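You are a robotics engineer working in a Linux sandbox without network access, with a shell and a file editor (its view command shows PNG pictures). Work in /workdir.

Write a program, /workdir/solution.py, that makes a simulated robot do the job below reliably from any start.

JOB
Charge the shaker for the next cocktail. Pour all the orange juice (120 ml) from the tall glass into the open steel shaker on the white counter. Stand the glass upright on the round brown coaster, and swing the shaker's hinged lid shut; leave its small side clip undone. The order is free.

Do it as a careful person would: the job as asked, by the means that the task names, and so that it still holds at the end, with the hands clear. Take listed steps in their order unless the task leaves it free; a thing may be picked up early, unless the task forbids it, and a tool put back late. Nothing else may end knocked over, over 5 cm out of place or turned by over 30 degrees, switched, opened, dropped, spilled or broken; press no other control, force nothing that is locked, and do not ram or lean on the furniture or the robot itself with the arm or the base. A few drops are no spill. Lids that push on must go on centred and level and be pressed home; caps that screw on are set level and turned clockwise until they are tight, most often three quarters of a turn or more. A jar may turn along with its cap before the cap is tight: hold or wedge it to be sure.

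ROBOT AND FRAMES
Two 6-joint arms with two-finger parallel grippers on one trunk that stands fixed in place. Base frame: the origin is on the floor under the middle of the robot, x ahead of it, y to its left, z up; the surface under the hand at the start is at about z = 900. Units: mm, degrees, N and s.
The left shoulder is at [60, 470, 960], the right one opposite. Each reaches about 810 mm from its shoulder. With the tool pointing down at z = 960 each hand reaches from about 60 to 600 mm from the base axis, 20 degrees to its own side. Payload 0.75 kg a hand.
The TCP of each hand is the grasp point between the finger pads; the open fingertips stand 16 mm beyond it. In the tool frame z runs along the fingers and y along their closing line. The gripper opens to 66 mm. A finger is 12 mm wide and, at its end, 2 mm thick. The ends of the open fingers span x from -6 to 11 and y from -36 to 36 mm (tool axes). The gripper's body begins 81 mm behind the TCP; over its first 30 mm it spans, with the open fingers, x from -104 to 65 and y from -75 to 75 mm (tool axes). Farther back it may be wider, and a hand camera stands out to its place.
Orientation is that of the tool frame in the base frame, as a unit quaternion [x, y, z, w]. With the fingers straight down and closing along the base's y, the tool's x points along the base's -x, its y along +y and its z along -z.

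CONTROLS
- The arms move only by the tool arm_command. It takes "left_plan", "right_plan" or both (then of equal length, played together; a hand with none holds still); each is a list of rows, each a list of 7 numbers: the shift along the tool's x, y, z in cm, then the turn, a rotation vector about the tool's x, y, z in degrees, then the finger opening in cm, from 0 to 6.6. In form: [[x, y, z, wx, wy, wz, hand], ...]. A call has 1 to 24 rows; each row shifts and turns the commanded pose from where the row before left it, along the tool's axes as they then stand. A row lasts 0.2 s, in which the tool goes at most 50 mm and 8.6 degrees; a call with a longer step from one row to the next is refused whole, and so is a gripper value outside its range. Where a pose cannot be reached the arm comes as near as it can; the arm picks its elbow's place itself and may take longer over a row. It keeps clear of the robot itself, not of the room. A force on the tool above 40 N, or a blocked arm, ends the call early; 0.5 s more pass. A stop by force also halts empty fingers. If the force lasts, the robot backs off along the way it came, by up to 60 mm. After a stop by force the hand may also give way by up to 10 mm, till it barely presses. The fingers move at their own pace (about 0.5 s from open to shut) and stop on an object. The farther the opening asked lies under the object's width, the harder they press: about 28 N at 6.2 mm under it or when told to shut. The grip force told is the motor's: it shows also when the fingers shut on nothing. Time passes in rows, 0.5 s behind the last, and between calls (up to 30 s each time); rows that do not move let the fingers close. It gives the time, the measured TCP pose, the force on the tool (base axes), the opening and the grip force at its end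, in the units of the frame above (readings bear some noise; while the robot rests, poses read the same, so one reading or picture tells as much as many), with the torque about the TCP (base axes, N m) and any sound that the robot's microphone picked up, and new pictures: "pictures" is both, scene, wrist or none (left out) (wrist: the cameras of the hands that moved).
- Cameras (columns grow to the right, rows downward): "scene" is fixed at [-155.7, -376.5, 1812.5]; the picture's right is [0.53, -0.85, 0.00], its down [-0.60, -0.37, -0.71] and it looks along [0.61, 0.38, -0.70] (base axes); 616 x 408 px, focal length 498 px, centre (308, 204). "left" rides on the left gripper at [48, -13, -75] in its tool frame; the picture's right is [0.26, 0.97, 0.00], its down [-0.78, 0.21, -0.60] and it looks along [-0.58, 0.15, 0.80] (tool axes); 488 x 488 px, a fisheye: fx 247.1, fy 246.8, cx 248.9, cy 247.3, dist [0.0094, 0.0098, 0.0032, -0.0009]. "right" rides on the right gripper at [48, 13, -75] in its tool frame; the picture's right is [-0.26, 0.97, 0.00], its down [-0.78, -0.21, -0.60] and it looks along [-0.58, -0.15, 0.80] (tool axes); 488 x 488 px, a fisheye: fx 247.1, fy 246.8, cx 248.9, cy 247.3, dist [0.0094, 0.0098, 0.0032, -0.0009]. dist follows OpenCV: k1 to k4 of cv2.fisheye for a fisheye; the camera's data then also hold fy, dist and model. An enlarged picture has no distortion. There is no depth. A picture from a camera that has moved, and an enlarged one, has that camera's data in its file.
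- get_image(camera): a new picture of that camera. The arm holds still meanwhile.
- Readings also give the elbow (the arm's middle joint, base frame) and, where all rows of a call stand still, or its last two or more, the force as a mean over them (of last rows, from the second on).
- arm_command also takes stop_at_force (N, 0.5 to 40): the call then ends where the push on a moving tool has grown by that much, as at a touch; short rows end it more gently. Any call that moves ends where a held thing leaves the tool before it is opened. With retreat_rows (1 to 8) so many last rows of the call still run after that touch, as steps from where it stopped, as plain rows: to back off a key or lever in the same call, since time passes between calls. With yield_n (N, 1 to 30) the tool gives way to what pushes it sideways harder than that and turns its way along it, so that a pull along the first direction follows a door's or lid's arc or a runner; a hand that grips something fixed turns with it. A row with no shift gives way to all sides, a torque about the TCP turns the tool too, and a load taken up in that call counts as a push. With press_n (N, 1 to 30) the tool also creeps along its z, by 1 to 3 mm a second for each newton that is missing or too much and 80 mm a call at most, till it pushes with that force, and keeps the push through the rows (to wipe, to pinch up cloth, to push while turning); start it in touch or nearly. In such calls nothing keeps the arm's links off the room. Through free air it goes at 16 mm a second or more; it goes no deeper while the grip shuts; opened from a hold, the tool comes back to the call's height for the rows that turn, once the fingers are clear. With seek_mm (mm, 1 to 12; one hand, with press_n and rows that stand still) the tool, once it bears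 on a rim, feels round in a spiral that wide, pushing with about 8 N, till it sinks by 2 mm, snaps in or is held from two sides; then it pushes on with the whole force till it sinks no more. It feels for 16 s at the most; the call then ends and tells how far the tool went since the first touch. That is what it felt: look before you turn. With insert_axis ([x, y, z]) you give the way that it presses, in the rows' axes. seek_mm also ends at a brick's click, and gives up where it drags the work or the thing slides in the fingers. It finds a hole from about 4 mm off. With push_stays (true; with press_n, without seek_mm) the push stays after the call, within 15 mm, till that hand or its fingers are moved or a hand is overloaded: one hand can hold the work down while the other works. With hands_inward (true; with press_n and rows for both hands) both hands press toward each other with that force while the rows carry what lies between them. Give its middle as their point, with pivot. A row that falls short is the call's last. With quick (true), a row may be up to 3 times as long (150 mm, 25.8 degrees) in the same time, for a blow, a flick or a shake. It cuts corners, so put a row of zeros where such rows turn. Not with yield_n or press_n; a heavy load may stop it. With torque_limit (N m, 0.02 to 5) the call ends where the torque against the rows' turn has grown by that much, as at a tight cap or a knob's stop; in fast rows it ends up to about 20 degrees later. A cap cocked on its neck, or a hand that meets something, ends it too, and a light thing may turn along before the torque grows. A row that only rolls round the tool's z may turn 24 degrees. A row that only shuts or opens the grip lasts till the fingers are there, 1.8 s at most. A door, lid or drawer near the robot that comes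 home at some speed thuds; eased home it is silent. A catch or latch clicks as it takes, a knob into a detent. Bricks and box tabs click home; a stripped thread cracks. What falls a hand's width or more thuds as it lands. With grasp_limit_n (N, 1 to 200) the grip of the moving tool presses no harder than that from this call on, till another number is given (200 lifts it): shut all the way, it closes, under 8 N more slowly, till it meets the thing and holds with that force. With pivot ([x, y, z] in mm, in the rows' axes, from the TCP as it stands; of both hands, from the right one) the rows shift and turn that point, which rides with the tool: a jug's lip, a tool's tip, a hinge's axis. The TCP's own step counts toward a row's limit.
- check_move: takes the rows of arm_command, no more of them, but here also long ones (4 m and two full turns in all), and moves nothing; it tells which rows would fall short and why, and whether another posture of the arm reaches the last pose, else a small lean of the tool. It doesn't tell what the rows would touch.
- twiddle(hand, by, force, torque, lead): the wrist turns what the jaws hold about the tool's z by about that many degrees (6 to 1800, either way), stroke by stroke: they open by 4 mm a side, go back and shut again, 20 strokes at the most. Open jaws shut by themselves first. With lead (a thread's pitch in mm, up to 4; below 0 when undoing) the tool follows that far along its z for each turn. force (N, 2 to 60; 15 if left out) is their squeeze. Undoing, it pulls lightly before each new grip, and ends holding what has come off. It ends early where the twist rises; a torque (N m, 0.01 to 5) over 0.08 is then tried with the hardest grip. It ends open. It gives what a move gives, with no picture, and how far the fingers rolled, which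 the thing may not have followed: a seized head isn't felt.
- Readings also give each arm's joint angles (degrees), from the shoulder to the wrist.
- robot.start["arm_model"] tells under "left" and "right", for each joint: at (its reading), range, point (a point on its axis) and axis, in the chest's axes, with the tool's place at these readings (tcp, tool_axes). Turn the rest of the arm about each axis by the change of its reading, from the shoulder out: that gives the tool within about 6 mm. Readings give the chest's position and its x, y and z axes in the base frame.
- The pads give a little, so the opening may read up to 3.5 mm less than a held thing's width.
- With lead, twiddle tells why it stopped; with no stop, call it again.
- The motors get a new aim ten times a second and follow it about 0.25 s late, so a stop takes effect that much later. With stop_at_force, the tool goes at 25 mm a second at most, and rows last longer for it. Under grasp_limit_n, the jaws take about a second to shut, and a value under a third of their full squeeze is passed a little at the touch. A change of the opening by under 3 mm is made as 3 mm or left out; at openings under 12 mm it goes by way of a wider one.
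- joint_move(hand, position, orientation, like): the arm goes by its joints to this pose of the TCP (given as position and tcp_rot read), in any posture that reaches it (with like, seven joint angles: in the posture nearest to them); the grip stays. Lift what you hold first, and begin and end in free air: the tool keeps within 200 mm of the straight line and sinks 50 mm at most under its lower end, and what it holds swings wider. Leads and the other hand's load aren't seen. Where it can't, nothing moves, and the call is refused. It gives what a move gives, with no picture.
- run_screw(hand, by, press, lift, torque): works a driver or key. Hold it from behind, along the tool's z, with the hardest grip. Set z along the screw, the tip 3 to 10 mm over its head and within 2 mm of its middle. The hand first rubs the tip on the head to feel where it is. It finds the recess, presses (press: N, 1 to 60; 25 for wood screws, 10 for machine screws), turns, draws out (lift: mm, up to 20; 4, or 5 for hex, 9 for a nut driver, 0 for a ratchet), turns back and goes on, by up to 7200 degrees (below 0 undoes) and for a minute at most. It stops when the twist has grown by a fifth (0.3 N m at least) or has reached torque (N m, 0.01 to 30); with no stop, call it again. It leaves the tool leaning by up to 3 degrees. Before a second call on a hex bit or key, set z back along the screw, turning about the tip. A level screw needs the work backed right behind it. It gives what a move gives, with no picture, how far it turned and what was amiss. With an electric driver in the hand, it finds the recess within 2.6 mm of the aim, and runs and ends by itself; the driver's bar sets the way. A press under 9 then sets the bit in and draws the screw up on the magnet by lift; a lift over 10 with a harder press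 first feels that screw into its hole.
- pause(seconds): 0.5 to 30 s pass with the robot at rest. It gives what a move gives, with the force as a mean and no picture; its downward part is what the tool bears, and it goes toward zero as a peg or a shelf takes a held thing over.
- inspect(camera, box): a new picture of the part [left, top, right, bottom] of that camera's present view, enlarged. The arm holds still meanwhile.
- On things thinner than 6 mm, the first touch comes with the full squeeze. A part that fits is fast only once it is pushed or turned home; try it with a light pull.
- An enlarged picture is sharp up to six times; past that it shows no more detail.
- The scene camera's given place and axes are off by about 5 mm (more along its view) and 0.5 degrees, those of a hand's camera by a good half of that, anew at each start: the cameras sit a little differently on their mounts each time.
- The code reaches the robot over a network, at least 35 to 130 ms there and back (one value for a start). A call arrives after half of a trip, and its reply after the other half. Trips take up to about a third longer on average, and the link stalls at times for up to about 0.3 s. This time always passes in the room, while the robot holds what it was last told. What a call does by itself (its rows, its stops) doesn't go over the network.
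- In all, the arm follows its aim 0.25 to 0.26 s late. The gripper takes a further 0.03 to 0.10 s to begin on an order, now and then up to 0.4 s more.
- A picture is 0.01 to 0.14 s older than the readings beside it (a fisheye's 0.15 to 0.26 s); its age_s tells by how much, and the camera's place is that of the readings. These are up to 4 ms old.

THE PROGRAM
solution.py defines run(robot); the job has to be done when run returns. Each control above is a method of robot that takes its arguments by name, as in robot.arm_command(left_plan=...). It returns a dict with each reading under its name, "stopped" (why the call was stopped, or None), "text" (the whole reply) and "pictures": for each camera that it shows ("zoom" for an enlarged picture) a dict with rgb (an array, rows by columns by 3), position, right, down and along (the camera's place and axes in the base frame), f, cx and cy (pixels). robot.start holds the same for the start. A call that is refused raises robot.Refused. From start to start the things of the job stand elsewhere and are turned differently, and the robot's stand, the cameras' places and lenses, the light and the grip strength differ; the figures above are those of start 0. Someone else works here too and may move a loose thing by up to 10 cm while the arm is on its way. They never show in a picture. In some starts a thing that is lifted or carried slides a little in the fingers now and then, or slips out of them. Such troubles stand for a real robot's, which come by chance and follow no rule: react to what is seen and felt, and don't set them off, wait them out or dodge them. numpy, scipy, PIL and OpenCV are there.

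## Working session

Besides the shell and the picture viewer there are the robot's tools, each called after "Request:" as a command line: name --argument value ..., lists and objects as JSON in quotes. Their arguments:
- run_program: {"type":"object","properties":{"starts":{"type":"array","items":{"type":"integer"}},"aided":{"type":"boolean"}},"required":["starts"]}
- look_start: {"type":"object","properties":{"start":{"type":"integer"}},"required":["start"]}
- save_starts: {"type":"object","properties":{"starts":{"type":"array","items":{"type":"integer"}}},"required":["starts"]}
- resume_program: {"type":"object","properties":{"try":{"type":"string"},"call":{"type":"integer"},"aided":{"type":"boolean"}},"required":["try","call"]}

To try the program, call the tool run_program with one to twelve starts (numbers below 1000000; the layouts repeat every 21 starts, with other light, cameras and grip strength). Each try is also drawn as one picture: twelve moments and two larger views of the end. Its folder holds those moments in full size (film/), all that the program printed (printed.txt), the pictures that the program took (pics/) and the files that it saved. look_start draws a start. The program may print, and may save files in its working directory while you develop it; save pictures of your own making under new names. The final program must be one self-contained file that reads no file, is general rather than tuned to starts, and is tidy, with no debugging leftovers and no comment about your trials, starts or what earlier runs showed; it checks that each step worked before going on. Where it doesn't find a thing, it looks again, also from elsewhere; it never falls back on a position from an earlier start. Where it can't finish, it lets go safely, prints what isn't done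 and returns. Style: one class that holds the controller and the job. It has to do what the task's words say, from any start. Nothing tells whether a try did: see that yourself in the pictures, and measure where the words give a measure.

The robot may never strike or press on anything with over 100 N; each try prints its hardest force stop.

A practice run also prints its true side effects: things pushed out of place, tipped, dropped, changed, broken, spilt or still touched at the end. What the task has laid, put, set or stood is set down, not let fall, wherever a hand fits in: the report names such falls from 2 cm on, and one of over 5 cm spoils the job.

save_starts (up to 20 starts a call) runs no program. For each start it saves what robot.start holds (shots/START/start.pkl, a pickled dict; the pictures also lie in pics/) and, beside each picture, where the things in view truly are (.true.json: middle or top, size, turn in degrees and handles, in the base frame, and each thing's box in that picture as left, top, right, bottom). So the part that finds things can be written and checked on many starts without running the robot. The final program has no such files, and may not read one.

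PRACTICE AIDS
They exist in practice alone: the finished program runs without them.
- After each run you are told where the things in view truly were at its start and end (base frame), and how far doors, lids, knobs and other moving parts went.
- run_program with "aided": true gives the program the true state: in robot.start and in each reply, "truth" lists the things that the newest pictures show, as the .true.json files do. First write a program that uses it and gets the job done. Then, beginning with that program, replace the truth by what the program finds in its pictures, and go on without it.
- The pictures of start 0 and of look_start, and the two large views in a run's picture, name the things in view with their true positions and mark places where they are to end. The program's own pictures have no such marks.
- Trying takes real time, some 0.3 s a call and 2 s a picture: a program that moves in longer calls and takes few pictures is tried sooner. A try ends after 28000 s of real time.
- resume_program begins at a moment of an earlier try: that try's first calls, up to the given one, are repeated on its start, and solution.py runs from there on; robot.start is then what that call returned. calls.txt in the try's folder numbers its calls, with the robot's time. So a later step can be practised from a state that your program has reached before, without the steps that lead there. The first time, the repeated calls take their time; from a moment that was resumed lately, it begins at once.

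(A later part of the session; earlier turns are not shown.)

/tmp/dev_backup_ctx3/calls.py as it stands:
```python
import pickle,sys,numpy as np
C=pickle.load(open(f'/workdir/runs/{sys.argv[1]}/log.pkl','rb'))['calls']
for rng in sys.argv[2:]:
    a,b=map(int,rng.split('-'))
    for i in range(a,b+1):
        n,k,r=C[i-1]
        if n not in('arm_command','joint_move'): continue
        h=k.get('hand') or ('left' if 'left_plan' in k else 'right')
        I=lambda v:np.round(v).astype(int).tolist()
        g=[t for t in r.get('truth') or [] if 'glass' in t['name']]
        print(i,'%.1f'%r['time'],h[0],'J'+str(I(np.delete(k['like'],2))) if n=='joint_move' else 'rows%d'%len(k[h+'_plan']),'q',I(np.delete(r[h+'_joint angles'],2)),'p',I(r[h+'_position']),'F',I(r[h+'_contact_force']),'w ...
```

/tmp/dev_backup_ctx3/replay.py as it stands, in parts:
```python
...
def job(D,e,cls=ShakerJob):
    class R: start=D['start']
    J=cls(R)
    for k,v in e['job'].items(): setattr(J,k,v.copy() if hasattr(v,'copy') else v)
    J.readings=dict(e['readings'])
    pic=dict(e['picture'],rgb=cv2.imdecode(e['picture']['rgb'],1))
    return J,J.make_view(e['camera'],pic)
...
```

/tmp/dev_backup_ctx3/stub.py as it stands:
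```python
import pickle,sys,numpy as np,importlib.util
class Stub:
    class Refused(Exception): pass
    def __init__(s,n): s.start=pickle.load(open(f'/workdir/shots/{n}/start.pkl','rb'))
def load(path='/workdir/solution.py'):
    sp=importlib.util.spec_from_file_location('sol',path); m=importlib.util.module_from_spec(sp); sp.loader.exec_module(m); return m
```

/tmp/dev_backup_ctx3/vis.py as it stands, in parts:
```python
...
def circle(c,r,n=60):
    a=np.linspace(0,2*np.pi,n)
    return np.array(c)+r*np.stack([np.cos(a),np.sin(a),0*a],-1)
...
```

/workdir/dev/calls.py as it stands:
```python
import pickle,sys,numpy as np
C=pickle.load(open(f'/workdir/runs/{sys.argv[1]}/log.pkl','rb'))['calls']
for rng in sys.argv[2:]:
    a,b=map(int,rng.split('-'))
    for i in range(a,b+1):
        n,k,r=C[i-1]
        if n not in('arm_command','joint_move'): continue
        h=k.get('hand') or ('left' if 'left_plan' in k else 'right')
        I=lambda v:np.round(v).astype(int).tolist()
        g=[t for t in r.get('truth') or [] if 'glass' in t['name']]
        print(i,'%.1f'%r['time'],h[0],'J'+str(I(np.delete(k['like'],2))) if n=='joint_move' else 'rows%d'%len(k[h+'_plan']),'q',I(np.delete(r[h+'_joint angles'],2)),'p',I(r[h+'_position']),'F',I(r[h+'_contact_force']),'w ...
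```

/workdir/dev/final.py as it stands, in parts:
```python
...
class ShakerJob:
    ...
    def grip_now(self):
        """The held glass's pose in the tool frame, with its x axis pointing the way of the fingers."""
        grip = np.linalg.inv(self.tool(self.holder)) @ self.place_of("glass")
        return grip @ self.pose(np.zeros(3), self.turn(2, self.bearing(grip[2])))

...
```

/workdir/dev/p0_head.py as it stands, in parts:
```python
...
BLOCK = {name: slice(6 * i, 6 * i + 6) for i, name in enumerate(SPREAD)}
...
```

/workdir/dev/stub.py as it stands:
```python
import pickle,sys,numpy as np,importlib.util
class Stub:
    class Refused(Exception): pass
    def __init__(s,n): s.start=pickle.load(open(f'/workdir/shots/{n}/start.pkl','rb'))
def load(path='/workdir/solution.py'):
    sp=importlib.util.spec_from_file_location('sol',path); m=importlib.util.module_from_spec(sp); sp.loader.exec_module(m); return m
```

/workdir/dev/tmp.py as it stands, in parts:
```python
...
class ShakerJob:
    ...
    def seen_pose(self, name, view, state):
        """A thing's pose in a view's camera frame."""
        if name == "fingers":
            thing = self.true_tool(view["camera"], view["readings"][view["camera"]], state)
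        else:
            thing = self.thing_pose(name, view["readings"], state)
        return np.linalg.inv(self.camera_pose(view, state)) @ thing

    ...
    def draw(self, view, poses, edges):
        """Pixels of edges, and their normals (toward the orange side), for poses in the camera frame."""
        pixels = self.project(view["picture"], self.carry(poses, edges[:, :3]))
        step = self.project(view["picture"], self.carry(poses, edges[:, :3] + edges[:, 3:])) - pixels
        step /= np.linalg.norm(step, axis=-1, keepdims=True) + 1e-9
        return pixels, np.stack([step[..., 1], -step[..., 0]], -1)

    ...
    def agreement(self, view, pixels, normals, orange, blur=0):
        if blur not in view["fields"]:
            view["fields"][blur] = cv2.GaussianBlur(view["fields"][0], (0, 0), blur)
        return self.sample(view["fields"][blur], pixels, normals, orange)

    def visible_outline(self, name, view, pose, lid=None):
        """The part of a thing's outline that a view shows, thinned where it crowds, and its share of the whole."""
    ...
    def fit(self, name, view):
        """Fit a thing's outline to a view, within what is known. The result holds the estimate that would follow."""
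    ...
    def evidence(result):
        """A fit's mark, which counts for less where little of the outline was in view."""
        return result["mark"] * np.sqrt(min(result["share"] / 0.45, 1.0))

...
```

```bash
cd /workdir; cut -c1-170 runs/024_start2145/dev.txt | awk -F'[][ ]' '($2>=12 && $2<=48) || ($2>=105 && $2<=123)' | grep -v "lid read"; cd dev; python calls.py 024_start2145 22-26 32-46; python replay.py 024_start2145:24,26,33,112,114,117,119,122
```

```text
[12 17s]  travel left [-53  19 114  33 -42 -24] off [-0.1 -0.7 -0.4  0.4  1.2  0.2]
[14 18s]   fit glass left m 0.83 sh 0.85 su 1.6 
[17 21s]   fit glass left m 0.75 sh 1.00 su 0.7 
[19 23s]   fit glass left m 0.77 sh 1.00 su 1.0 
[22 25s]   fit glass left m 0.70 sh 1.00 su 0.8 
[26 34s]   fit glass left m 0.70 sh 0.47 su 6.7 
[26 34s] PRINT Setback in pour_juice: the glass has slid in the fingers
[26 34s] pour_juice
[27 34s]   fit shaker scene m 0.77 sh 1.00 su 0.3 
[28 34s]   fit coaster scene m 0.93 sh 1.00 su 0.7 
[28 34s] put_down left
[29 34s]   fit shaker scene m 0.77 sh 1.00 su 0.2 
[30 34s]   fit coaster scene m 0.93 sh 1.00 su 0.5 
[30 34s]  plan {'cost': 2, 'hand': 'left', 'gap': 27, 'bearing': -72}  [-51  10 116  35 -38 -27] [-54  17  97  42 -27 -37]
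[32 42s]  travel left [-54  17  97  42 -27 -37] off [-0.   0.1 -0.   0.9  0.6 -0. ]
[32 42s] lower_glass
[33 42s]   fit glass left m 0.75 sh 0.44 su 0.7 
[42 55s]   fit glass left m 0.87 sh 0.36 su 1.1 
[46 60s]   fit glass left m 0.81 sh 0.56 su 0.5 
[48 68s]  travel left [  1 -19  90  -2 108   0] off [-0.1 -0.3 -0.4  0.  -0.1 -0.1]
[105 163s]   fit glass left m 0.67 sh 0.95 su 0.6 
[107 170s]  travel left [  1 -19  90  -2 109   0] off [ 0.  -0.7  0.3  0.2 -0.3  0.2]
[108 170s]   fit glass scene m 0.63 sh 0.54 su 0.8 
[108 170s]  plan {'cost': 1, 'hand': 'right', 'gap': 21, 'bearing': 53}  [ 53  -3 147   0 -48   0] [ 53   6 123   0 -34   0]
[108 170s] take_glass
[110 178s]  travel right [ 53  -3 147   0 -48   0] off [-0.  -0.3 -0.3  0.3  0.1 -0.7]
[112 179s]   fit glass right m 0.41 sh 0.98 su 2.0 
[112 179s]   match glass right 15.0 m 0.37 sh 0.71 
[114 181s]   fit glass right m 0.49 sh 1.00 su 1.3 
[114 181s]   match glass right 15.0 m 0.54 sh 0.65 
[117 184s]   fit glass right m 0.46 sh 1.00 su 1.0 
[117 184s]   match glass right 15.0 m 0.50 sh 0.75 
[119 185s]   fit glass right m 0.46 sh 0.98 su 0.7 
[119 185s]   match glass right 15.0 m 0.47 sh 0.81 
[123 193s]   fit glass right m 0.74 sh 0.91 su 0.5 
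[123 193s]  plan {'cost': 0, 'hand': 'right', 'gap': 27, 'bearing': 25}  [ 25   8 128   0 -41   0] [ 25  14 110   0 -28   0]
23 27.4 l rows6 q [59, 36, 90, -33, -34, 23] p [345, -124, 969] F [-8, 16, 3] w 66.0  
24 28.8 l rows3 q [59, 36, 90, -33, -34, 24] p [346, -124, 969] F [-9, 16, 4] w 58.2  
25 34.0 l rows23 q [59, 30, 87, -44, -26, 35] p [347, -125, 1032] F [0, -2, -14] w 58.8  
32 42.4 l rows9 q [55, 17, 97, -45, -26, 37] p [360, -63, 1088] F [-3, 5, -6] w 58.8  
34 43.8 l rows3 q [55, 18, 98, -41, -28, 32] p [359, -64, 1074] F [1, -2, 2] w 58.8  
35 44.8 l rows2 q [55, 19, 98, -41, -28, 32] p [360, -64, 1068] F [-1, -2, 4] w 58.8  
36 46.6 l rows6 q [55, 22, 100, -36, -32, 27] p [360, -65, 1039] F [0, -2, 4] w 58.8  
37 47.9 l rows3 q [55, 22, 101, -35, -33, 26] p [360, -64, 1037] F [2, -2, 6] w 58.8  
38 49.3 l rows4 q [55, 22, 101, -34, -34, 25] p [360, -64, 1037] F [2, -2, 7] w 58.8  
39 50.7 l rows4 q [55, 22, 101, -34, -34, 24] p [360, -64, 1037] F [-1, 2, 8] w 58.8  
40 52.5 l rows6 q [55, 23, 101, -34, -35, 24] p [360, -64, 1037] F [2, -1, 9] w 58.8  
41 54.6 l rows7 q [55, 23, 101, -33, -36, 24] p [360, -64, 1037] F [-1, 0, 10] w 58.8  
43 56.0 l rows3 q [55, 23, 101, -33, -36, 24] p [360, -64, 1037] F [-4, 3, 0] w 58.8  
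44 57.4 l rows3 q [55, 23, 101, -34, -36, 24] p [360, -64, 1037] F [-4, 4, 0] w 66.0  
45 60.2 l rows11 q [51, 11, 116, -36, -41, 25] p [339, 3, 1051] F [9, -14, -5] w 66.0  
```

View /tmp/replay.png

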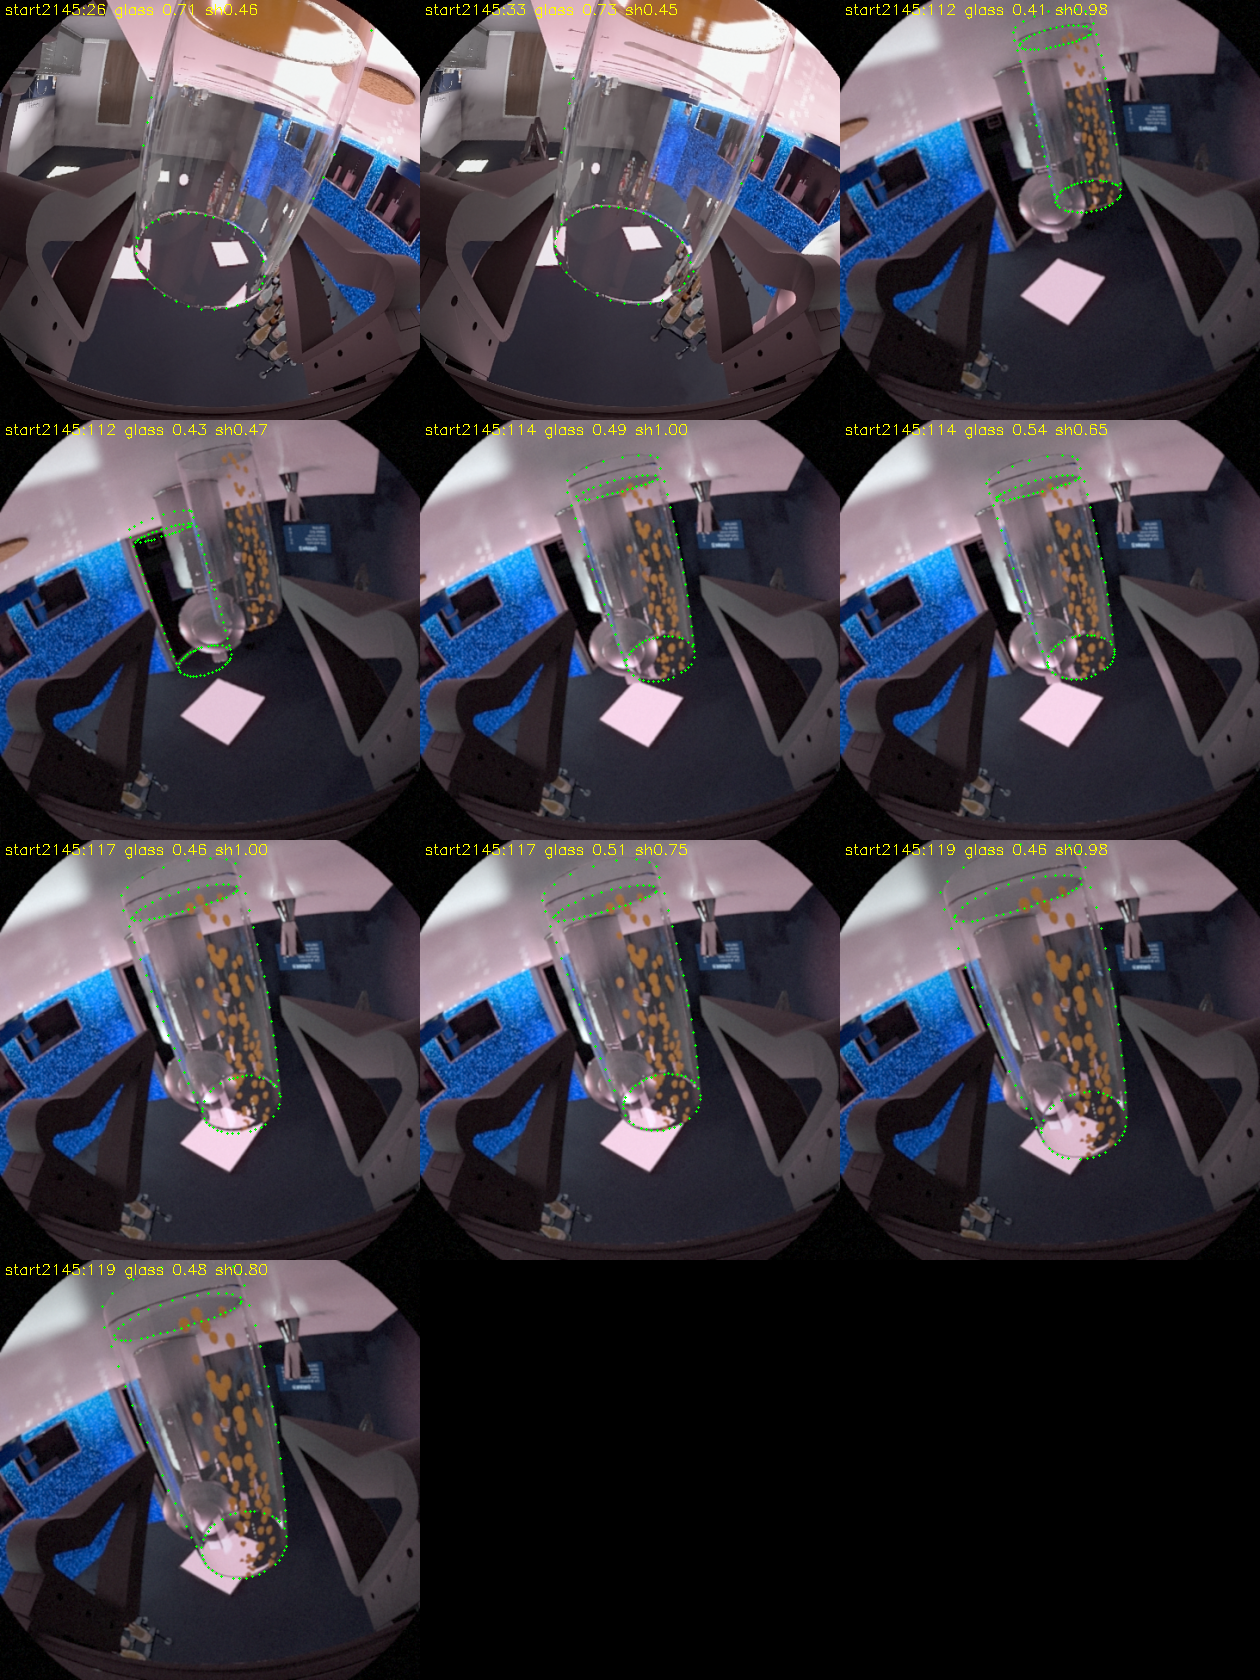

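```bash
cd /workdir/dev; cat > t_gz.py <<'EOF'
import pickle,sys,numpy as np
for a in sys.argv[1:]:
    run,rng=a.split(':'); lo,hi=map(int,rng.split('-'))
    C=pickle.load(open(f'/workdir/runs/{run}/log.pkl','rb'))['calls']; print(run)
    for i in range(lo,hi+1):
        n,k,r=C[i-1]; g=[(t['centre'],t['tilt']) for t in r.get('truth') or [] if 'glass' in t['name']]
        h='left' if 'left_plan' in k else 'right' if 'right_plan' in k else k.get('hand')
        print(i,n,r.get('time'),(len(k.get(h+'_plan',[])),r[h+'_position'],r[h+'_width'],r[h+'_gripper_force'],np.round(r[h+'_contact_force']).tolist()) if h else '',g,r.get('heard') or '')
EOF
python t_gz.py 020_start29:25-44 011_start4:20-34 2>&1 | cut -c1-190
```

```text
020_start29
25 arm_command 29.2 (4, [321.5, -157.5, 969.5], 65.9, 0.0, [-7.0, 17.0, 3.0]) [([317.0, -151.0, 975.0], 0)] 
26 arm_command 30.7 (3, [321.8, -158.3, 969.1], 57.6, 27.3, [-7.0, 17.0, 3.0]) [([317.0, -151.0, 975.0], 0)] 
27 arm_command 33.9 (13, [321.8, -159.6, 980.8], 57.6, 27.0, [-1.0, 1.0, -14.0]) [([318.0, -152.0, 987.0], 0)] 
28 arm_command 37.2 (13, [319.0, -161.2, 1036.7], 58.3, 24.3, [-0.0, -2.0, -14.0]) [([315.0, -152.0, 1002.0], 1)] 
29 get_image None  [([315.0, -152.0, 1002.0], 1)] 
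30 inspect None  [([315.0, -152.0, 1002.0], 1)] 
31 inspect None  [([315.0, -152.0, 1003.0], 1)] 
32 inspect None  [([315.0, -153.0, 1003.0], 1)] 
33 inspect None  [([315.0, -153.0, 1004.0], 1)] 
34 arm_command 41.4 (5, [347.3, -95.7, 1078.8], 58.3, 23.8, [8.0, -20.0, -8.0]) [([344.0, -89.0, 1045.0], 2)] 
35 get_image None  [([343.0, -89.0, 1045.0], 2)] 
36 arm_command 43.1 (4, [346.7, -97.7, 1053.3], 58.3, 24.1, [2.0, -3.0, 2.0]) [([343.0, -91.0, 1019.0], 2)] 
37 arm_command 44.1 (2, [345.6, -97.3, 1048.5], 58.3, 24.1, [2.0, -8.0, -2.0]) [([341.0, -90.0, 1015.0], 1)] 
38 arm_command 46.2 (7, [347.6, -96.4, 1019.4], 58.3, 23.9, [0.0, -3.0, 3.0]) [([343.0, -90.0, 986.0], 1)] 
39 arm_command 47.5 (3, [347.0, -95.8, 1016.3], 58.3, 23.6, [2.0, -2.0, 2.0]) [([342.0, -89.0, 983.0], 1)] 
40 arm_command 48.7 (3, [346.8, -96.0, 1011.5], 58.3, 23.9, [0.0, -1.0, 3.0]) [([342.0, -89.0, 978.0], 1)] 
41 arm_command 50.0 (3, [347.3, -95.8, 1010.0], 58.3, 24.0, [1.0, -3.0, 4.0]) [([342.0, -89.0, 976.0], 1)] 
42 arm_command 51.2 (3, [346.0, -96.1, 1009.5], 58.3, 23.7, [1.0, -2.0, 3.0]) [([341.0, -90.0, 976.0], 2)] 
43 arm_command 52.2 (2, [346.2, -95.9, 1009.4], 58.3, 23.5, [2.0, -8.0, -4.0]) [([341.0, -89.0, 976.0], 2)] 
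44 arm_command 54.5 (3, [346.3, -95.9, 1009.4], 65.9, 0.0, [0.0, 1.0, -1.0]) [([343.0, -91.0, 975.0], 0)] 
011_start4
20 get_image None  [([475.0, -73.0, 1044.0], 0)] 
21 inspect None  [([475.0, -73.0, 1044.0], 0)] 
22 joint_move 26.8 (0, [530.0, -22.2, 1063.1], 58.5, 28.3, [-7.0, 8.0, 1.0]) [([509.0, -37.0, 1058.0], 3)] 
23 inspect None  [([508.0, -39.0, 1060.0], 2)] 
24 joint_move 29.0 (0, [556.0, 12.5, 1048.6], 58.5, 28.0, [-6.0, 8.0, 2.0]) [([538.0, -4.0, 1048.0], 6)] 
25 inspect None  [([536.0, -7.0, 1050.0], 5)] 
26 joint_move 31.4 (0, [585.9, 60.5, 1054.8], 58.5, 28.0, [1.0, -0.0, -0.0]) [([571.0, 43.0, 1057.0], 9)] 
27 inspect None  [([570.0, 42.0, 1057.0], 9)] 
28 joint_move 33.1 (0, [567.9, -15.8, 1067.9], 58.5, 28.0, [-8.0, 10.0, 6.0]) [([548.0, -32.0, 1065.0], 3)] 
29 joint_move 34.3 (0, [523.0, -74.0, 1058.2], 58.5, 28.4, [-16.0, 15.0, -1.0]) [([501.0, -87.0, 1049.0], 1)] 
30 get_image None  [([501.0, -87.0, 1049.0], 1)] 
31 arm_command 35.7 (3, [524.1, -73.8, 1034.6], 58.5, 28.5, [2.0, -1.0, 1.0]) [([502.0, -87.0, 1026.0], 1)] 
32 arm_command 36.7 (2, [525.1, -73.3, 1030.0], 58.5, 28.3, [2.0, -1.0, 2.0]) [([503.0, -86.0, 1021.0], 1)] 
33 arm_command 38.5 (6, [525.1, -72.8, 998.0], 58.5, 28.1, [0.0, -2.0, 1.0]) [([502.0, -86.0, 991.0], 1)] 
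34 arm_command 39.6 (3, [525.7, -73.0, 990.9], 58.5, 28.3, [-8.0, 7.0, 2.0]) [([503.0, -86.0, 984.0], 1)] 
```

```bash
cd /workdir/dev; cat t_slide.py; cat > t_grip.py <<'EOF'
import pickle,sys,glob,numpy as np
from stub import *
M=load('/workdir/dev/final.py')
for run in sorted(sum((glob.glob('/workdir/runs/'+g) for g in sys.argv[1:]),[])):
    D=pickle.load(open(run+'/log.pkl','rb'))
    class R: start=D['start']
    J=M.ShakerJob(R); o=run.split('/')[-1]; last=None
    for e in D['log']:
        j=e['job']
        if j['holder']:
            J.state=j['state']; J.holder=j['holder']; J.grip=j['grip']; J.readings=e['readings']
            g=np.linalg.inv(J.grip_now()); t='(%d %d p%d)'%(g[0,3],g[2,3],np.degrees(np.arcsin(-g[2,2])))
            if t!=last: o+=' '+t
            last=t
        elif last: o+=' |'; last=None
    print(o)
EOF
python t_grip.py '020_*' '021_*' '024_*' '013_*' | cut -c1-200
```

```text
import pickle,glob,sys,numpy as np
from final import *
for f in sorted(glob.glob(f'/workdir/runs/{sys.argv[1]}/log.pkl')):
    D=pickle.load(open(f,'rb'))
    class R: start=D['start']
    J=ShakerJob(R); out=[]
    last=None
    for i,(n,k,r) in enumerate(D['calls']):
        if n not in('arm_command','joint_move'): continue
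        h=k.get('hand') or ('left' if 'left_plan' in k else 'right')
        g=[t for t in r.get('truth') or [] if 'glass' in t['name']]
        if g and 50<r[h+'_width']<63:
            P=J.tool_of(r,h); d=np.linalg.inv(P)@[*g[0]['centre'],1]
            s='%d:%s w%.1f t%d'%(i+1,d[:3].round().astype(int).tolist(),r[h+'_width'],g[0]['tilt'])
            if last is None or np.linalg.norm(d[:3]-last[0])>5 or abs(r[h+'_width']-last[1])>.5: out.append(s); last=(d[:3],r[h+'_width'])
        else: last=None
    print(f.split('/')[-2],' | '.join(out))
013_start11 (4 74 p5) (4 75 p5) (4 74 p5) |
013_start12
013_start13 (5 75 p4) (4 76 p6) (6 75 p3) (4 75 p4) |
013_start14 (5 76 p4) (5 76 p3) (2 76 p5) |
013_start15 (5 74 p5) (4 73 p5) (5 78 p6) (8 83 p2) |
013_start16 (4 75 p11) (5 75 p11) (3 75 p12) |
013_start17 (4 73 p4) (-3 77 p10) (-2 76 p10) (3 73 p5) |
013_start18 (5 75 p5) (4 75 p6) (3 77 p7) (4 75 p5) |
013_start19 (4 73 p5) |
013_start20 (4 74 p5) (1 75 p7) (5 74 p4) (3 73 p5) |
013_start21 (5 75 p5) (5 76 p5) (3 77 p6) (4 76 p6) | (3 73 p20) (3 75 p20) |
013_start22 (5 74 p4) (5 75 p4) (2 76 p6) (4 75 p5) |
020_start12 (4 74 p12) (4 74 p11) (7 84 p11) (6 84 p12) | (3 74 p5) (3 74 p6) |
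020_start19 (4 73 p5) (5 73 p4) (4 74 p6) (4 72 p4) |
020_start21 (3 77 p5) (2 78 p7) (2 77 p6) |
020_start23 (4 75 p4) (3 76 p5) (4 84 p5) (5 82 p4) |
020_start24 (5 76 p5) (5 76 p4) (1 78 p8) (5 77 p7) | (4 74 p5) (2 73 p5) |
020_start25 (3 75 p12) (4 75 p12) (1 77 p15) (2 75 p13) | (4 75 p4) (3 76 p5) |
020_start26 (5 74 p4) (9 85 p4) (8 85 p5) |
020_start27 (5 75 p4) (6 79 p7) (8 77 p6) |
020_start28 (4 74 p4) (0 75 p6) (3 73 p5) |
020_start29 (5 74 p5) (4 111 p3) | (4 76 p5) (3 76 p5) (0 76 p7) (5 76 p6) | (4 74 p4) (3 75 p5) |
020_start30 (5 76 p5) (2 78 p7) (0 79 p8) (4 76 p4) |
020_start35 (4 73 p5) (4 73 p4) (6 75 p3) (4 76 p5) |
021_start31 (3 77 p11) (3 76 p11) (2 77 p11) (1 77 p12) |
021_start32 (4 75 p5) (5 76 p5) (2 77 p6) (4 75 p5) |
021_start33 (5 75 p5) (4 75 p5) (5 75 p4) (4 74 p6) |
021_start34 (4 75 p4) (2 77 p6) (5 75 p3) (3 78 p4) |
021_start36 (5 76 p5) (5 76 p4) (3 77 p6) (4 76 p4) |
021_start37 (4 76 p11) (4 76 p10) (10 82 p10) (10 76 p12) |
021_start38 (4 75 p4) (2 76 p6) (-2 80 p11) (4 75 p5) |
021_start39 (5 75 p5) (6 75 p4) (3 76 p6) (6 77 p6) |
021_start40 (4 73 p5) (3 73 p6) (3 74 p6) (4 72 p5) |
021_start41 (4 73 p4) (2 77 p7) (6 78 p6) (5 78 p9) |
021_start42 (4 74 p5) (3 74 p6) (1 75 p9) (4 73 p6) |
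021_start43 (5 73 p12) (5 74 p13) (4 73 p13) (5 73 p13) | (4 74 p5) |
024_start1044 (6 75 p4) (2 75 p5) (6 82 p6) (10 81 p-2) |
024_start10953 (4 74 p4) (2 74 p6) (3 73 p5) |
024_start12054 (5 74 p5) (6 74 p3) (3 74 p7) (5 74 p5) |
024_start13155 (4 74 p5) (5 74 p4) (1 75 p6) (4 74 p5) |
024_start2145 (4 74 p5) (6 127 p3) (7 132 p3) | (4 75 p4) (2 76 p6) (4 78 p9) (4 77 p8) | (5 75 p5) (3 75 p5) |
024_start3246 (3 74 p4) (2 73 p5) (1 73 p6) (1 72 p5) |
024_start4347 (5 73 p4) (3 74 p6) (5 73 p6) |
024_start5448 (3 76 p4) (1 77 p6) (2 75 p5) |
024_start6549 (4 77 p4) (4 77 p3) (1 78 p5) (8 78 p8) |
024_start7650 (3 75 p5) (3 76 p5) (2 77 p6) (3 76 p5) |
024_start8751 (5 75 p4) (2 76 p6) (5 75 p4) |
024_start9852 (4 76 p5) (3 78 p7) (1 79 p9) (3 76 p6) | (3 74 p4) (1 74 p5) |
```

```bash
cd /workdir/dev; cat > t_marks.py <<'EOF'
import re,glob,sys,collections,numpy as np
D=collections.defaultdict(list)
for f in sorted(sum((glob.glob('/workdir/runs/%s/dev.txt'%g) for g in sys.argv[1:]),[])):
    step='';juice='full'
    for l in open(f):
        w=l.split()
        if len(w)==3 and w[2] in('take_glass','lower_glass','shut_lid','clear_away','pour_juice','stand_glass'): step=w[2]
        if 'orange' in l and float(w[-1])<.2: juice='empty'
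        if len(w)>6 and w[2]=='fit' and w[3]!='fingers':
            D[(w[3]+(' '+juice if w[3]=='glass' else ''),'scene' if w[4]=='scene' else 'hand',step if w[3]=='glass' else '')].append((float(w[6]),float(w[8]),f.split('/')[-2]+':'+w[0][1:]))
for k in sorted(D):
    v=sorted(D[k]); print(k,len(v),'median %.2f'%v[len(v)//2][0],' '.join('%.2f/%.1f@%s'%(a,b,c.replace('start','')) for a,b,c in v[:5]))
EOF
python t_marks.py '012_*' '020_*' '021_*' '024_*' '013_start1[13-8]' '013_start2[02]'; cat t_low.py | head -40
```

```text
('coaster', 'hand', '') 1 median 0.91 0.91/1.0@012_10:16
('coaster', 'scene', '') 258 median 0.91 0.00/0.3@020_21:51 0.31/0.8@024_3246:63 0.37/0.7@012_4:93 0.46/1.0@020_19:11 0.56/1.0@020_19:47
('glass empty', 'hand', 'lower_glass') 122 median 0.69 0.49/1.0@020_29:102 0.52/1.0@020_12:60 0.52/1.0@024_9852:61 0.54/1.0@020_24:65 0.55/1.0@021_43:57
('glass empty', 'hand', 'take_glass') 58 median 0.58 0.30/1.0@012_3:69 0.41/1.0@024_2145:112 0.41/1.0@024_9852:73 0.42/1.0@024_9852:68 0.43/1.0@012_4:64
('glass empty', 'scene', 'clear_away') 50 median 0.71 0.61/1.0@013_16:75 0.62/1.0@021_43:117 0.62/1.0@024_6549:81 0.63/1.0@021_40:79 0.63/1.0@024_4347:75
('glass empty', 'scene', 'lower_glass') 57 median 0.71 0.61/1.0@013_16:59 0.61/1.0@020_24:68 0.61/1.0@021_40:65 0.62/1.0@024_6549:66 0.63/0.5@024_2145:108
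('glass empty', 'scene', 'stand_glass') 1 median 0.68 0.68/1.0@012_4:96
('glass full', 'hand', 'lower_glass') 5 median 0.75 0.57/0.6@020_29:35 0.73/0.7@020_29:46 0.75/0.4@024_2145:33 0.81/0.6@024_2145:46 0.87/0.4@024_2145:42
('glass full', 'hand', 'pour_juice') 2 median 0.94 0.87/0.5@020_23:10 0.94/0.7@012_10:17
('glass full', 'hand', 'take_glass') 380 median 0.72 0.47/1.0@024_9852:19 0.48/1.0@020_30:33 0.50/1.0@020_21:37 0.52/1.0@020_30:21 0.53/0.9@020_21:33
('glass full', 'scene', 'lower_glass') 2 median 0.93 0.88/0.8@020_29:49 0.93/0.6@024_2145:49
('glass full', 'scene', 'pour_juice') 48 median 0.86 0.77/1.0@024_8751:10 0.78/1.0@021_36:11 0.78/1.0@024_4347:10 0.79/1.0@012_3:10 0.80/1.0@012_1:10
('shaker', 'hand', '') 57 median 0.66 0.54/0.1@020_35:70 0.55/0.2@021_39:64 0.58/0.4@020_28:70 0.60/0.2@020_29:146 0.60/0.3@021_31:78
('shaker', 'scene', '') 407 median 0.70 0.50/0.6@021_40:38 0.51/0.8@013_11:61 0.53/1.0@021_40:78 0.54/0.6@020_29:144 0.54/1.0@013_20:78
from replay import *
import glob
ims=[]
for f in sorted(glob.glob(f'/workdir/runs/{sys.argv[1]}/log.pkl')):
    run=f.split('/')[-2]; D=load(run)
    for e in D['log']:
        if e['name']!=sys.argv[2] or e['what']!='fit': continue
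        J,v=job(D,e); r=J.fit(e['name'],v)
        if r['mark']<float(sys.argv[3]) and len(ims)<12:
            im=overlay(J,e['name'],v,[r['state']],330).copy(); cv2.putText(im,'%s:%d %.2f sh%.2f'%(run[4:],e['n'],r['mark'],r['share']),(4,14),0,.5,(255,255,0),1); ims.append(im[:,:330] if e['camera']!='scene' else im[:,80:410])
sheet(ims,'/tmp/replay.png',4)
```

```bash
cd /workdir/dev; cat replay.py; cat > t_weak.py <<'EOF'
from replay import *
import glob
ims=[]
for a in sys.argv[1:]:
    run,n=a.split(':'); D=load(run)
    for e in D['log']:
        if e['name']!='glass' or e['what']!='fit' or e['n']!=int(n): continue
        J,v=job(D,e); r=J.fit('glass',v); pose=J.seen_pose('glass',v,r['state']); ed,o,_=J.visible_outline('glass',v,pose); px,nr=J.draw(v,pose,ed); s=J.agreement(v,px,nr,o)
        lo=np.maximum(px.min(0)-25,0).astype(int); hi=(px.max(0)+25).astype(int); k=700/(hi-lo)[1]
        im=cv2.resize(v['picture']['rgb'][lo[1]:hi[1],lo[0]:hi[0],::-1],None,fx=k,fy=k,interpolation=cv2.INTER_CUBIC); im=np.ascontiguousarray((255*(im/255.)**.7).astype(np.uint8))
        for p,x in zip(px,s): cv2.circle(im,tuple(((p-lo+.5)*k).astype(int)),1,(0,255,0) if x>.5 else (0,255,255) if x>.2 else (0,0,255),-1)
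        cv2.putText(im,'%s %.2f'%(a[4:],r['mark']),(4,14),0,.5,(255,255,0),1); ims.append(cv2.resize(im,(im.shape[1],700)))
cv2.imwrite('/tmp/replay.png',np.hstack(ims))
EOF
python t_weak.py 024_start9852:68 024_start9852:73 024_start2145:112 012_start4:64
```

```text
import pickle,sys,numpy as np,cv2
import final
from final import *
def load(run):
    return pickle.load(open(f'/workdir/runs/{run}/log.pkl','rb'))
def job(D,e,cls=ShakerJob):
    class R: start=D['start']
    J=cls(R)
    for k,v in e['job'].items(): setattr(J,k,v.copy() if hasattr(v,'copy') else v)
    J.readings=dict(e['readings'])
    pic=dict(e['picture'],rgb=cv2.imdecode(e['picture']['rgb'],1))
    return J,J.make_view(e['camera'],pic)
def overlay(J,name,view,results,size=420,gamma=.7):
    im=view['picture']['rgb']; k=size/im.shape[0]
    im=cv2.resize((255*(im/255.)**gamma).astype(np.uint8),None,fx=k,fy=k,interpolation=cv2.INTER_AREA if k<1 else cv2.INTER_CUBIC)
    for st,col in zip(results,[(0,255,0),(255,0,255),(0,200,255)]):
        P=J.seen_pose(name,view,st); ed,o,sh=J.visible_outline(name,view,P)
        if len(ed):
            for p in J.draw(view,P,ed)[0]: cv2.circle(im,(int((p[0]+.5)*k),int((p[1]+.5)*k)),1,col,-1)
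    return im[:,:size] if im.shape[1]<=size else im
def sheet(ims,path,cols=3):
    h=max(i.shape[0] for i in ims); w=max(i.shape[1] for i in ims)
    S=np.zeros((h*((len(ims)+cols-1)//cols),w*cols,3),np.uint8)
    for n,i in enumerate(ims): S[n//cols*h:n//cols*h+i.shape[0],n%cols*w:n%cols*w+i.shape[1]]=i
    cv2.imwrite(path,S[...,::-1])
if __name__=='__main__':
    ims=[]
    for a in sys.argv[1:]:
        run,ns=a.split(':'); D=load(run)
        for n in map(int,ns.split(',')):
            for e in D['log']:
                if e['n']==n and e['name']!='fingers':
                    J,v=job(D,e)
                    r=J.fit(e['name'],v) if e['what']=='fit' else J.match(e['name'],v,*e['args'])
                    im=overlay(J,e['name'],v,[r['state']]).copy()
                    cv2.putText(im,'%s:%d %s %.2f sh%.2f'%(run[4:],n,e['name'],r['mark'],r['share']),(4,14),0,.5,(255,255,0),1); ims.append(im)
    sheet(ims,'/tmp/replay.png')
```

View /tmp/replay.png

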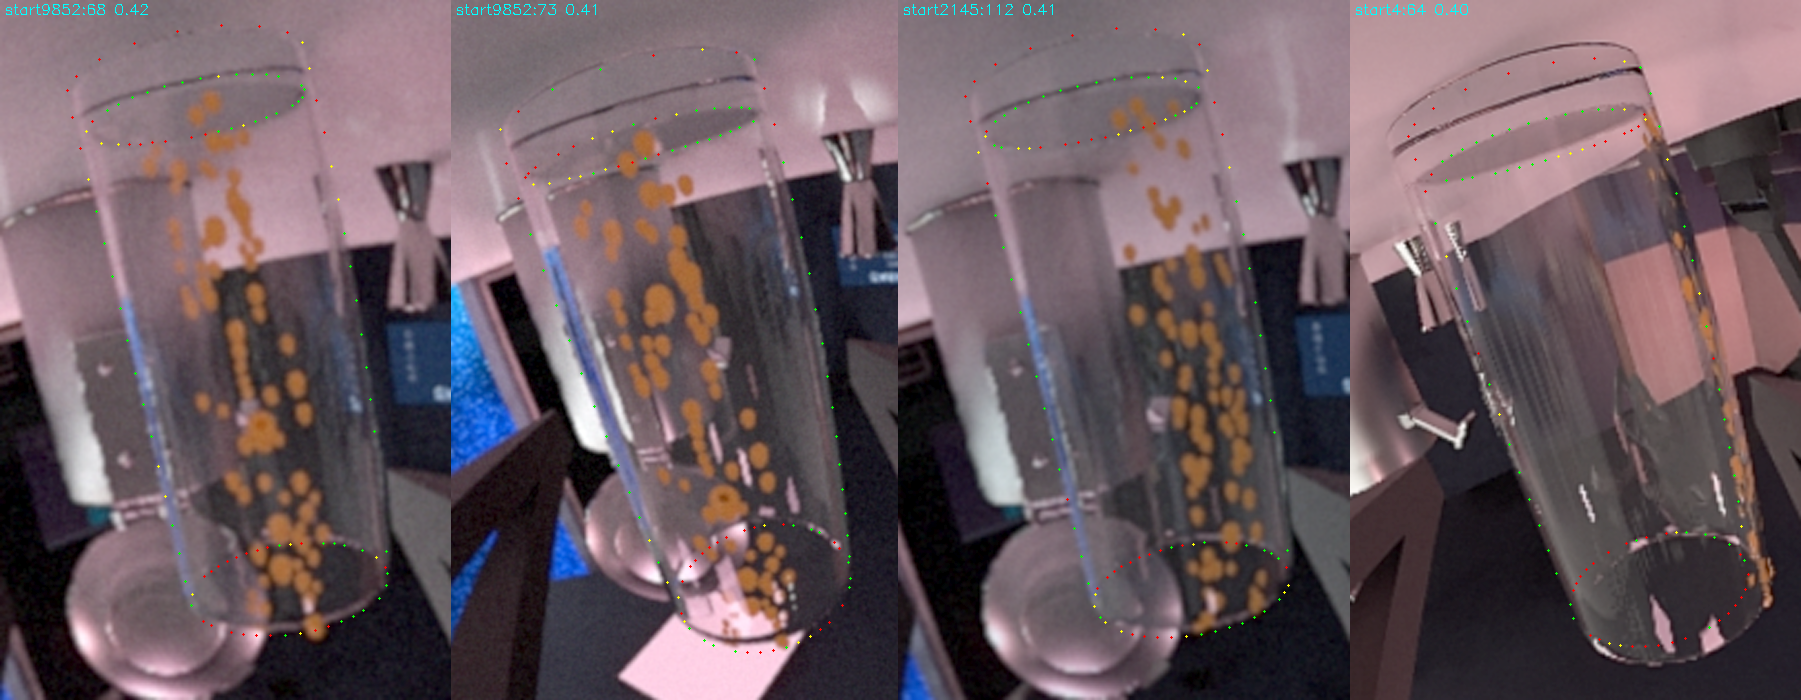

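```bash
cd /workdir/dev; cat > t_false.py <<'EOF'
from replay import *
import glob
rng=np.random.default_rng(1); out={}
for f in sorted(sum((glob.glob(f'/workdir/runs/{g}/log.pkl') for g in sys.argv[1:]),[])):
    run=f.split('/')[-2]; D=load(run)
    for e in D['log']:
        if e['name']!='glass' or e['what']!='fit' or e['job']['holder'] or e['camera']=='scene': continue
        if e['job']['juice'] and rng.random()>.2: continue
        J,v=job(D,e); s0=J.state.copy()
        for _ in range(3):
            a=rng.uniform(0,6.28); d=rng.uniform(30,100); J.state=s0.copy(); J.state[BLOCK['glass']][:2]+=d*np.array([np.cos(a),np.sin(a)])
            if np.linalg.norm(J.seen_pose('glass',v,J.state)[:3,3])<90: continue
            r=J.fit('glass',v); err=np.linalg.norm((r['state']-s0)[BLOCK['glass']][:2])
            if r['share']>.5: out.setdefault(e['job']['juice'],[]).append((J.evidence(r),r['surprise'],d))
for k,v in out.items():
    v=np.array(v); print('juice',k,len(v),np.percentile(v[:,0],[50,80,90,95,98,100]).round(2)); print(v[np.argsort(-v[:,0])[:8]].round(2).tolist())
EOF
time python t_false.py '020_*' '024_start2145' '024_start9852' '021_start43'
```

```text
juice True 49 [0.16 0.69 0.77 0.81 0.85 0.86]
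[[0.86, 6.69, 64.58], [0.85, 5.77, 63.53], [0.82, 6.42, 43.15], [0.79, 4.96, 60.8], [0.77, 3.65, 43.39], [0.77, 9.0, 91.36], [0.75, 5.9, 35.6], [0.72, 3.61, 34.09]]
juice False 135 [0.35 0.59 0.66 0.67 0.7  0.72]
[[0.72, 6.11, 79.8], [0.71, 4.52, 52.55], [0.7, 4.08, 53.93], [0.7, 5.41, 58.08], [0.69, 3.34, 35.26], [0.69, 3.21, 34.57], [0.68, 4.95, 56.34], [0.67, 3.52, 84.79]]
real	0m17.936s
user	0m18.089s
sys	0m0.227s
```

```bash
cd /workdir/dev; sed -i "s/if r\['share'\]>.5: out/if r['share']>.5 and np.linalg.norm((J.seen_pose('glass',v,r['state'])-J.seen_pose('glass',v,good))[:3]@[0,0,75,1])>8: out/; s/s0=J.state.copy()/s0=J.state.copy(); good=J.fit('glass',v)['state']/; s/range(3)/range(6)/" t_false.py; python t_false.py '020_*' '024_start2145' '024_start9852' '021_start43'; python - <<'EOF'
import glob,numpy as np
S=[]
for f in glob.glob('/workdir/runs/0[12][0-4]_*/dev.txt'):
    if '/010' in f or '/011' in f: continue
    seen=set()
    for l in open(f):
        w=l.split()
        if len(w)>10 and w[2]=='fit' and w[3]!='fingers' and w[4]!='scene' and w[4] not in seen: seen.add(w[4]); S.append(float(w[10]))
print(len(S),np.percentile(S,[10,50,90,97,100]))
EOF
```

```text
juice True 61 [0.02 0.1  0.19 0.25 0.44 0.7 ]
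[[0.7, 7.19, 63.94], [0.47, 3.82, 81.34], [0.3, 2.63, 85.76], [0.25, 6.0, 91.02], [0.24, 4.79, 42.29], [0.2, 2.78, 44.92], [0.19, 5.32, 58.96], [0.17, 2.28, 53.58]]
juice False 213 [0.25 0.42 0.48 0.52 0.58 0.66]
[[0.66, 3.99, 83.81], [0.63, 4.12, 83.42], [0.59, 6.03, 97.0], [0.59, 3.66, 34.36], [0.58, 6.62, 86.08], [0.56, 3.45, 36.6], [0.54, 3.33, 35.12], [0.54, 3.94, 47.03]]
88 [1.    1.7   2.8   3.478 3.7  ]
```

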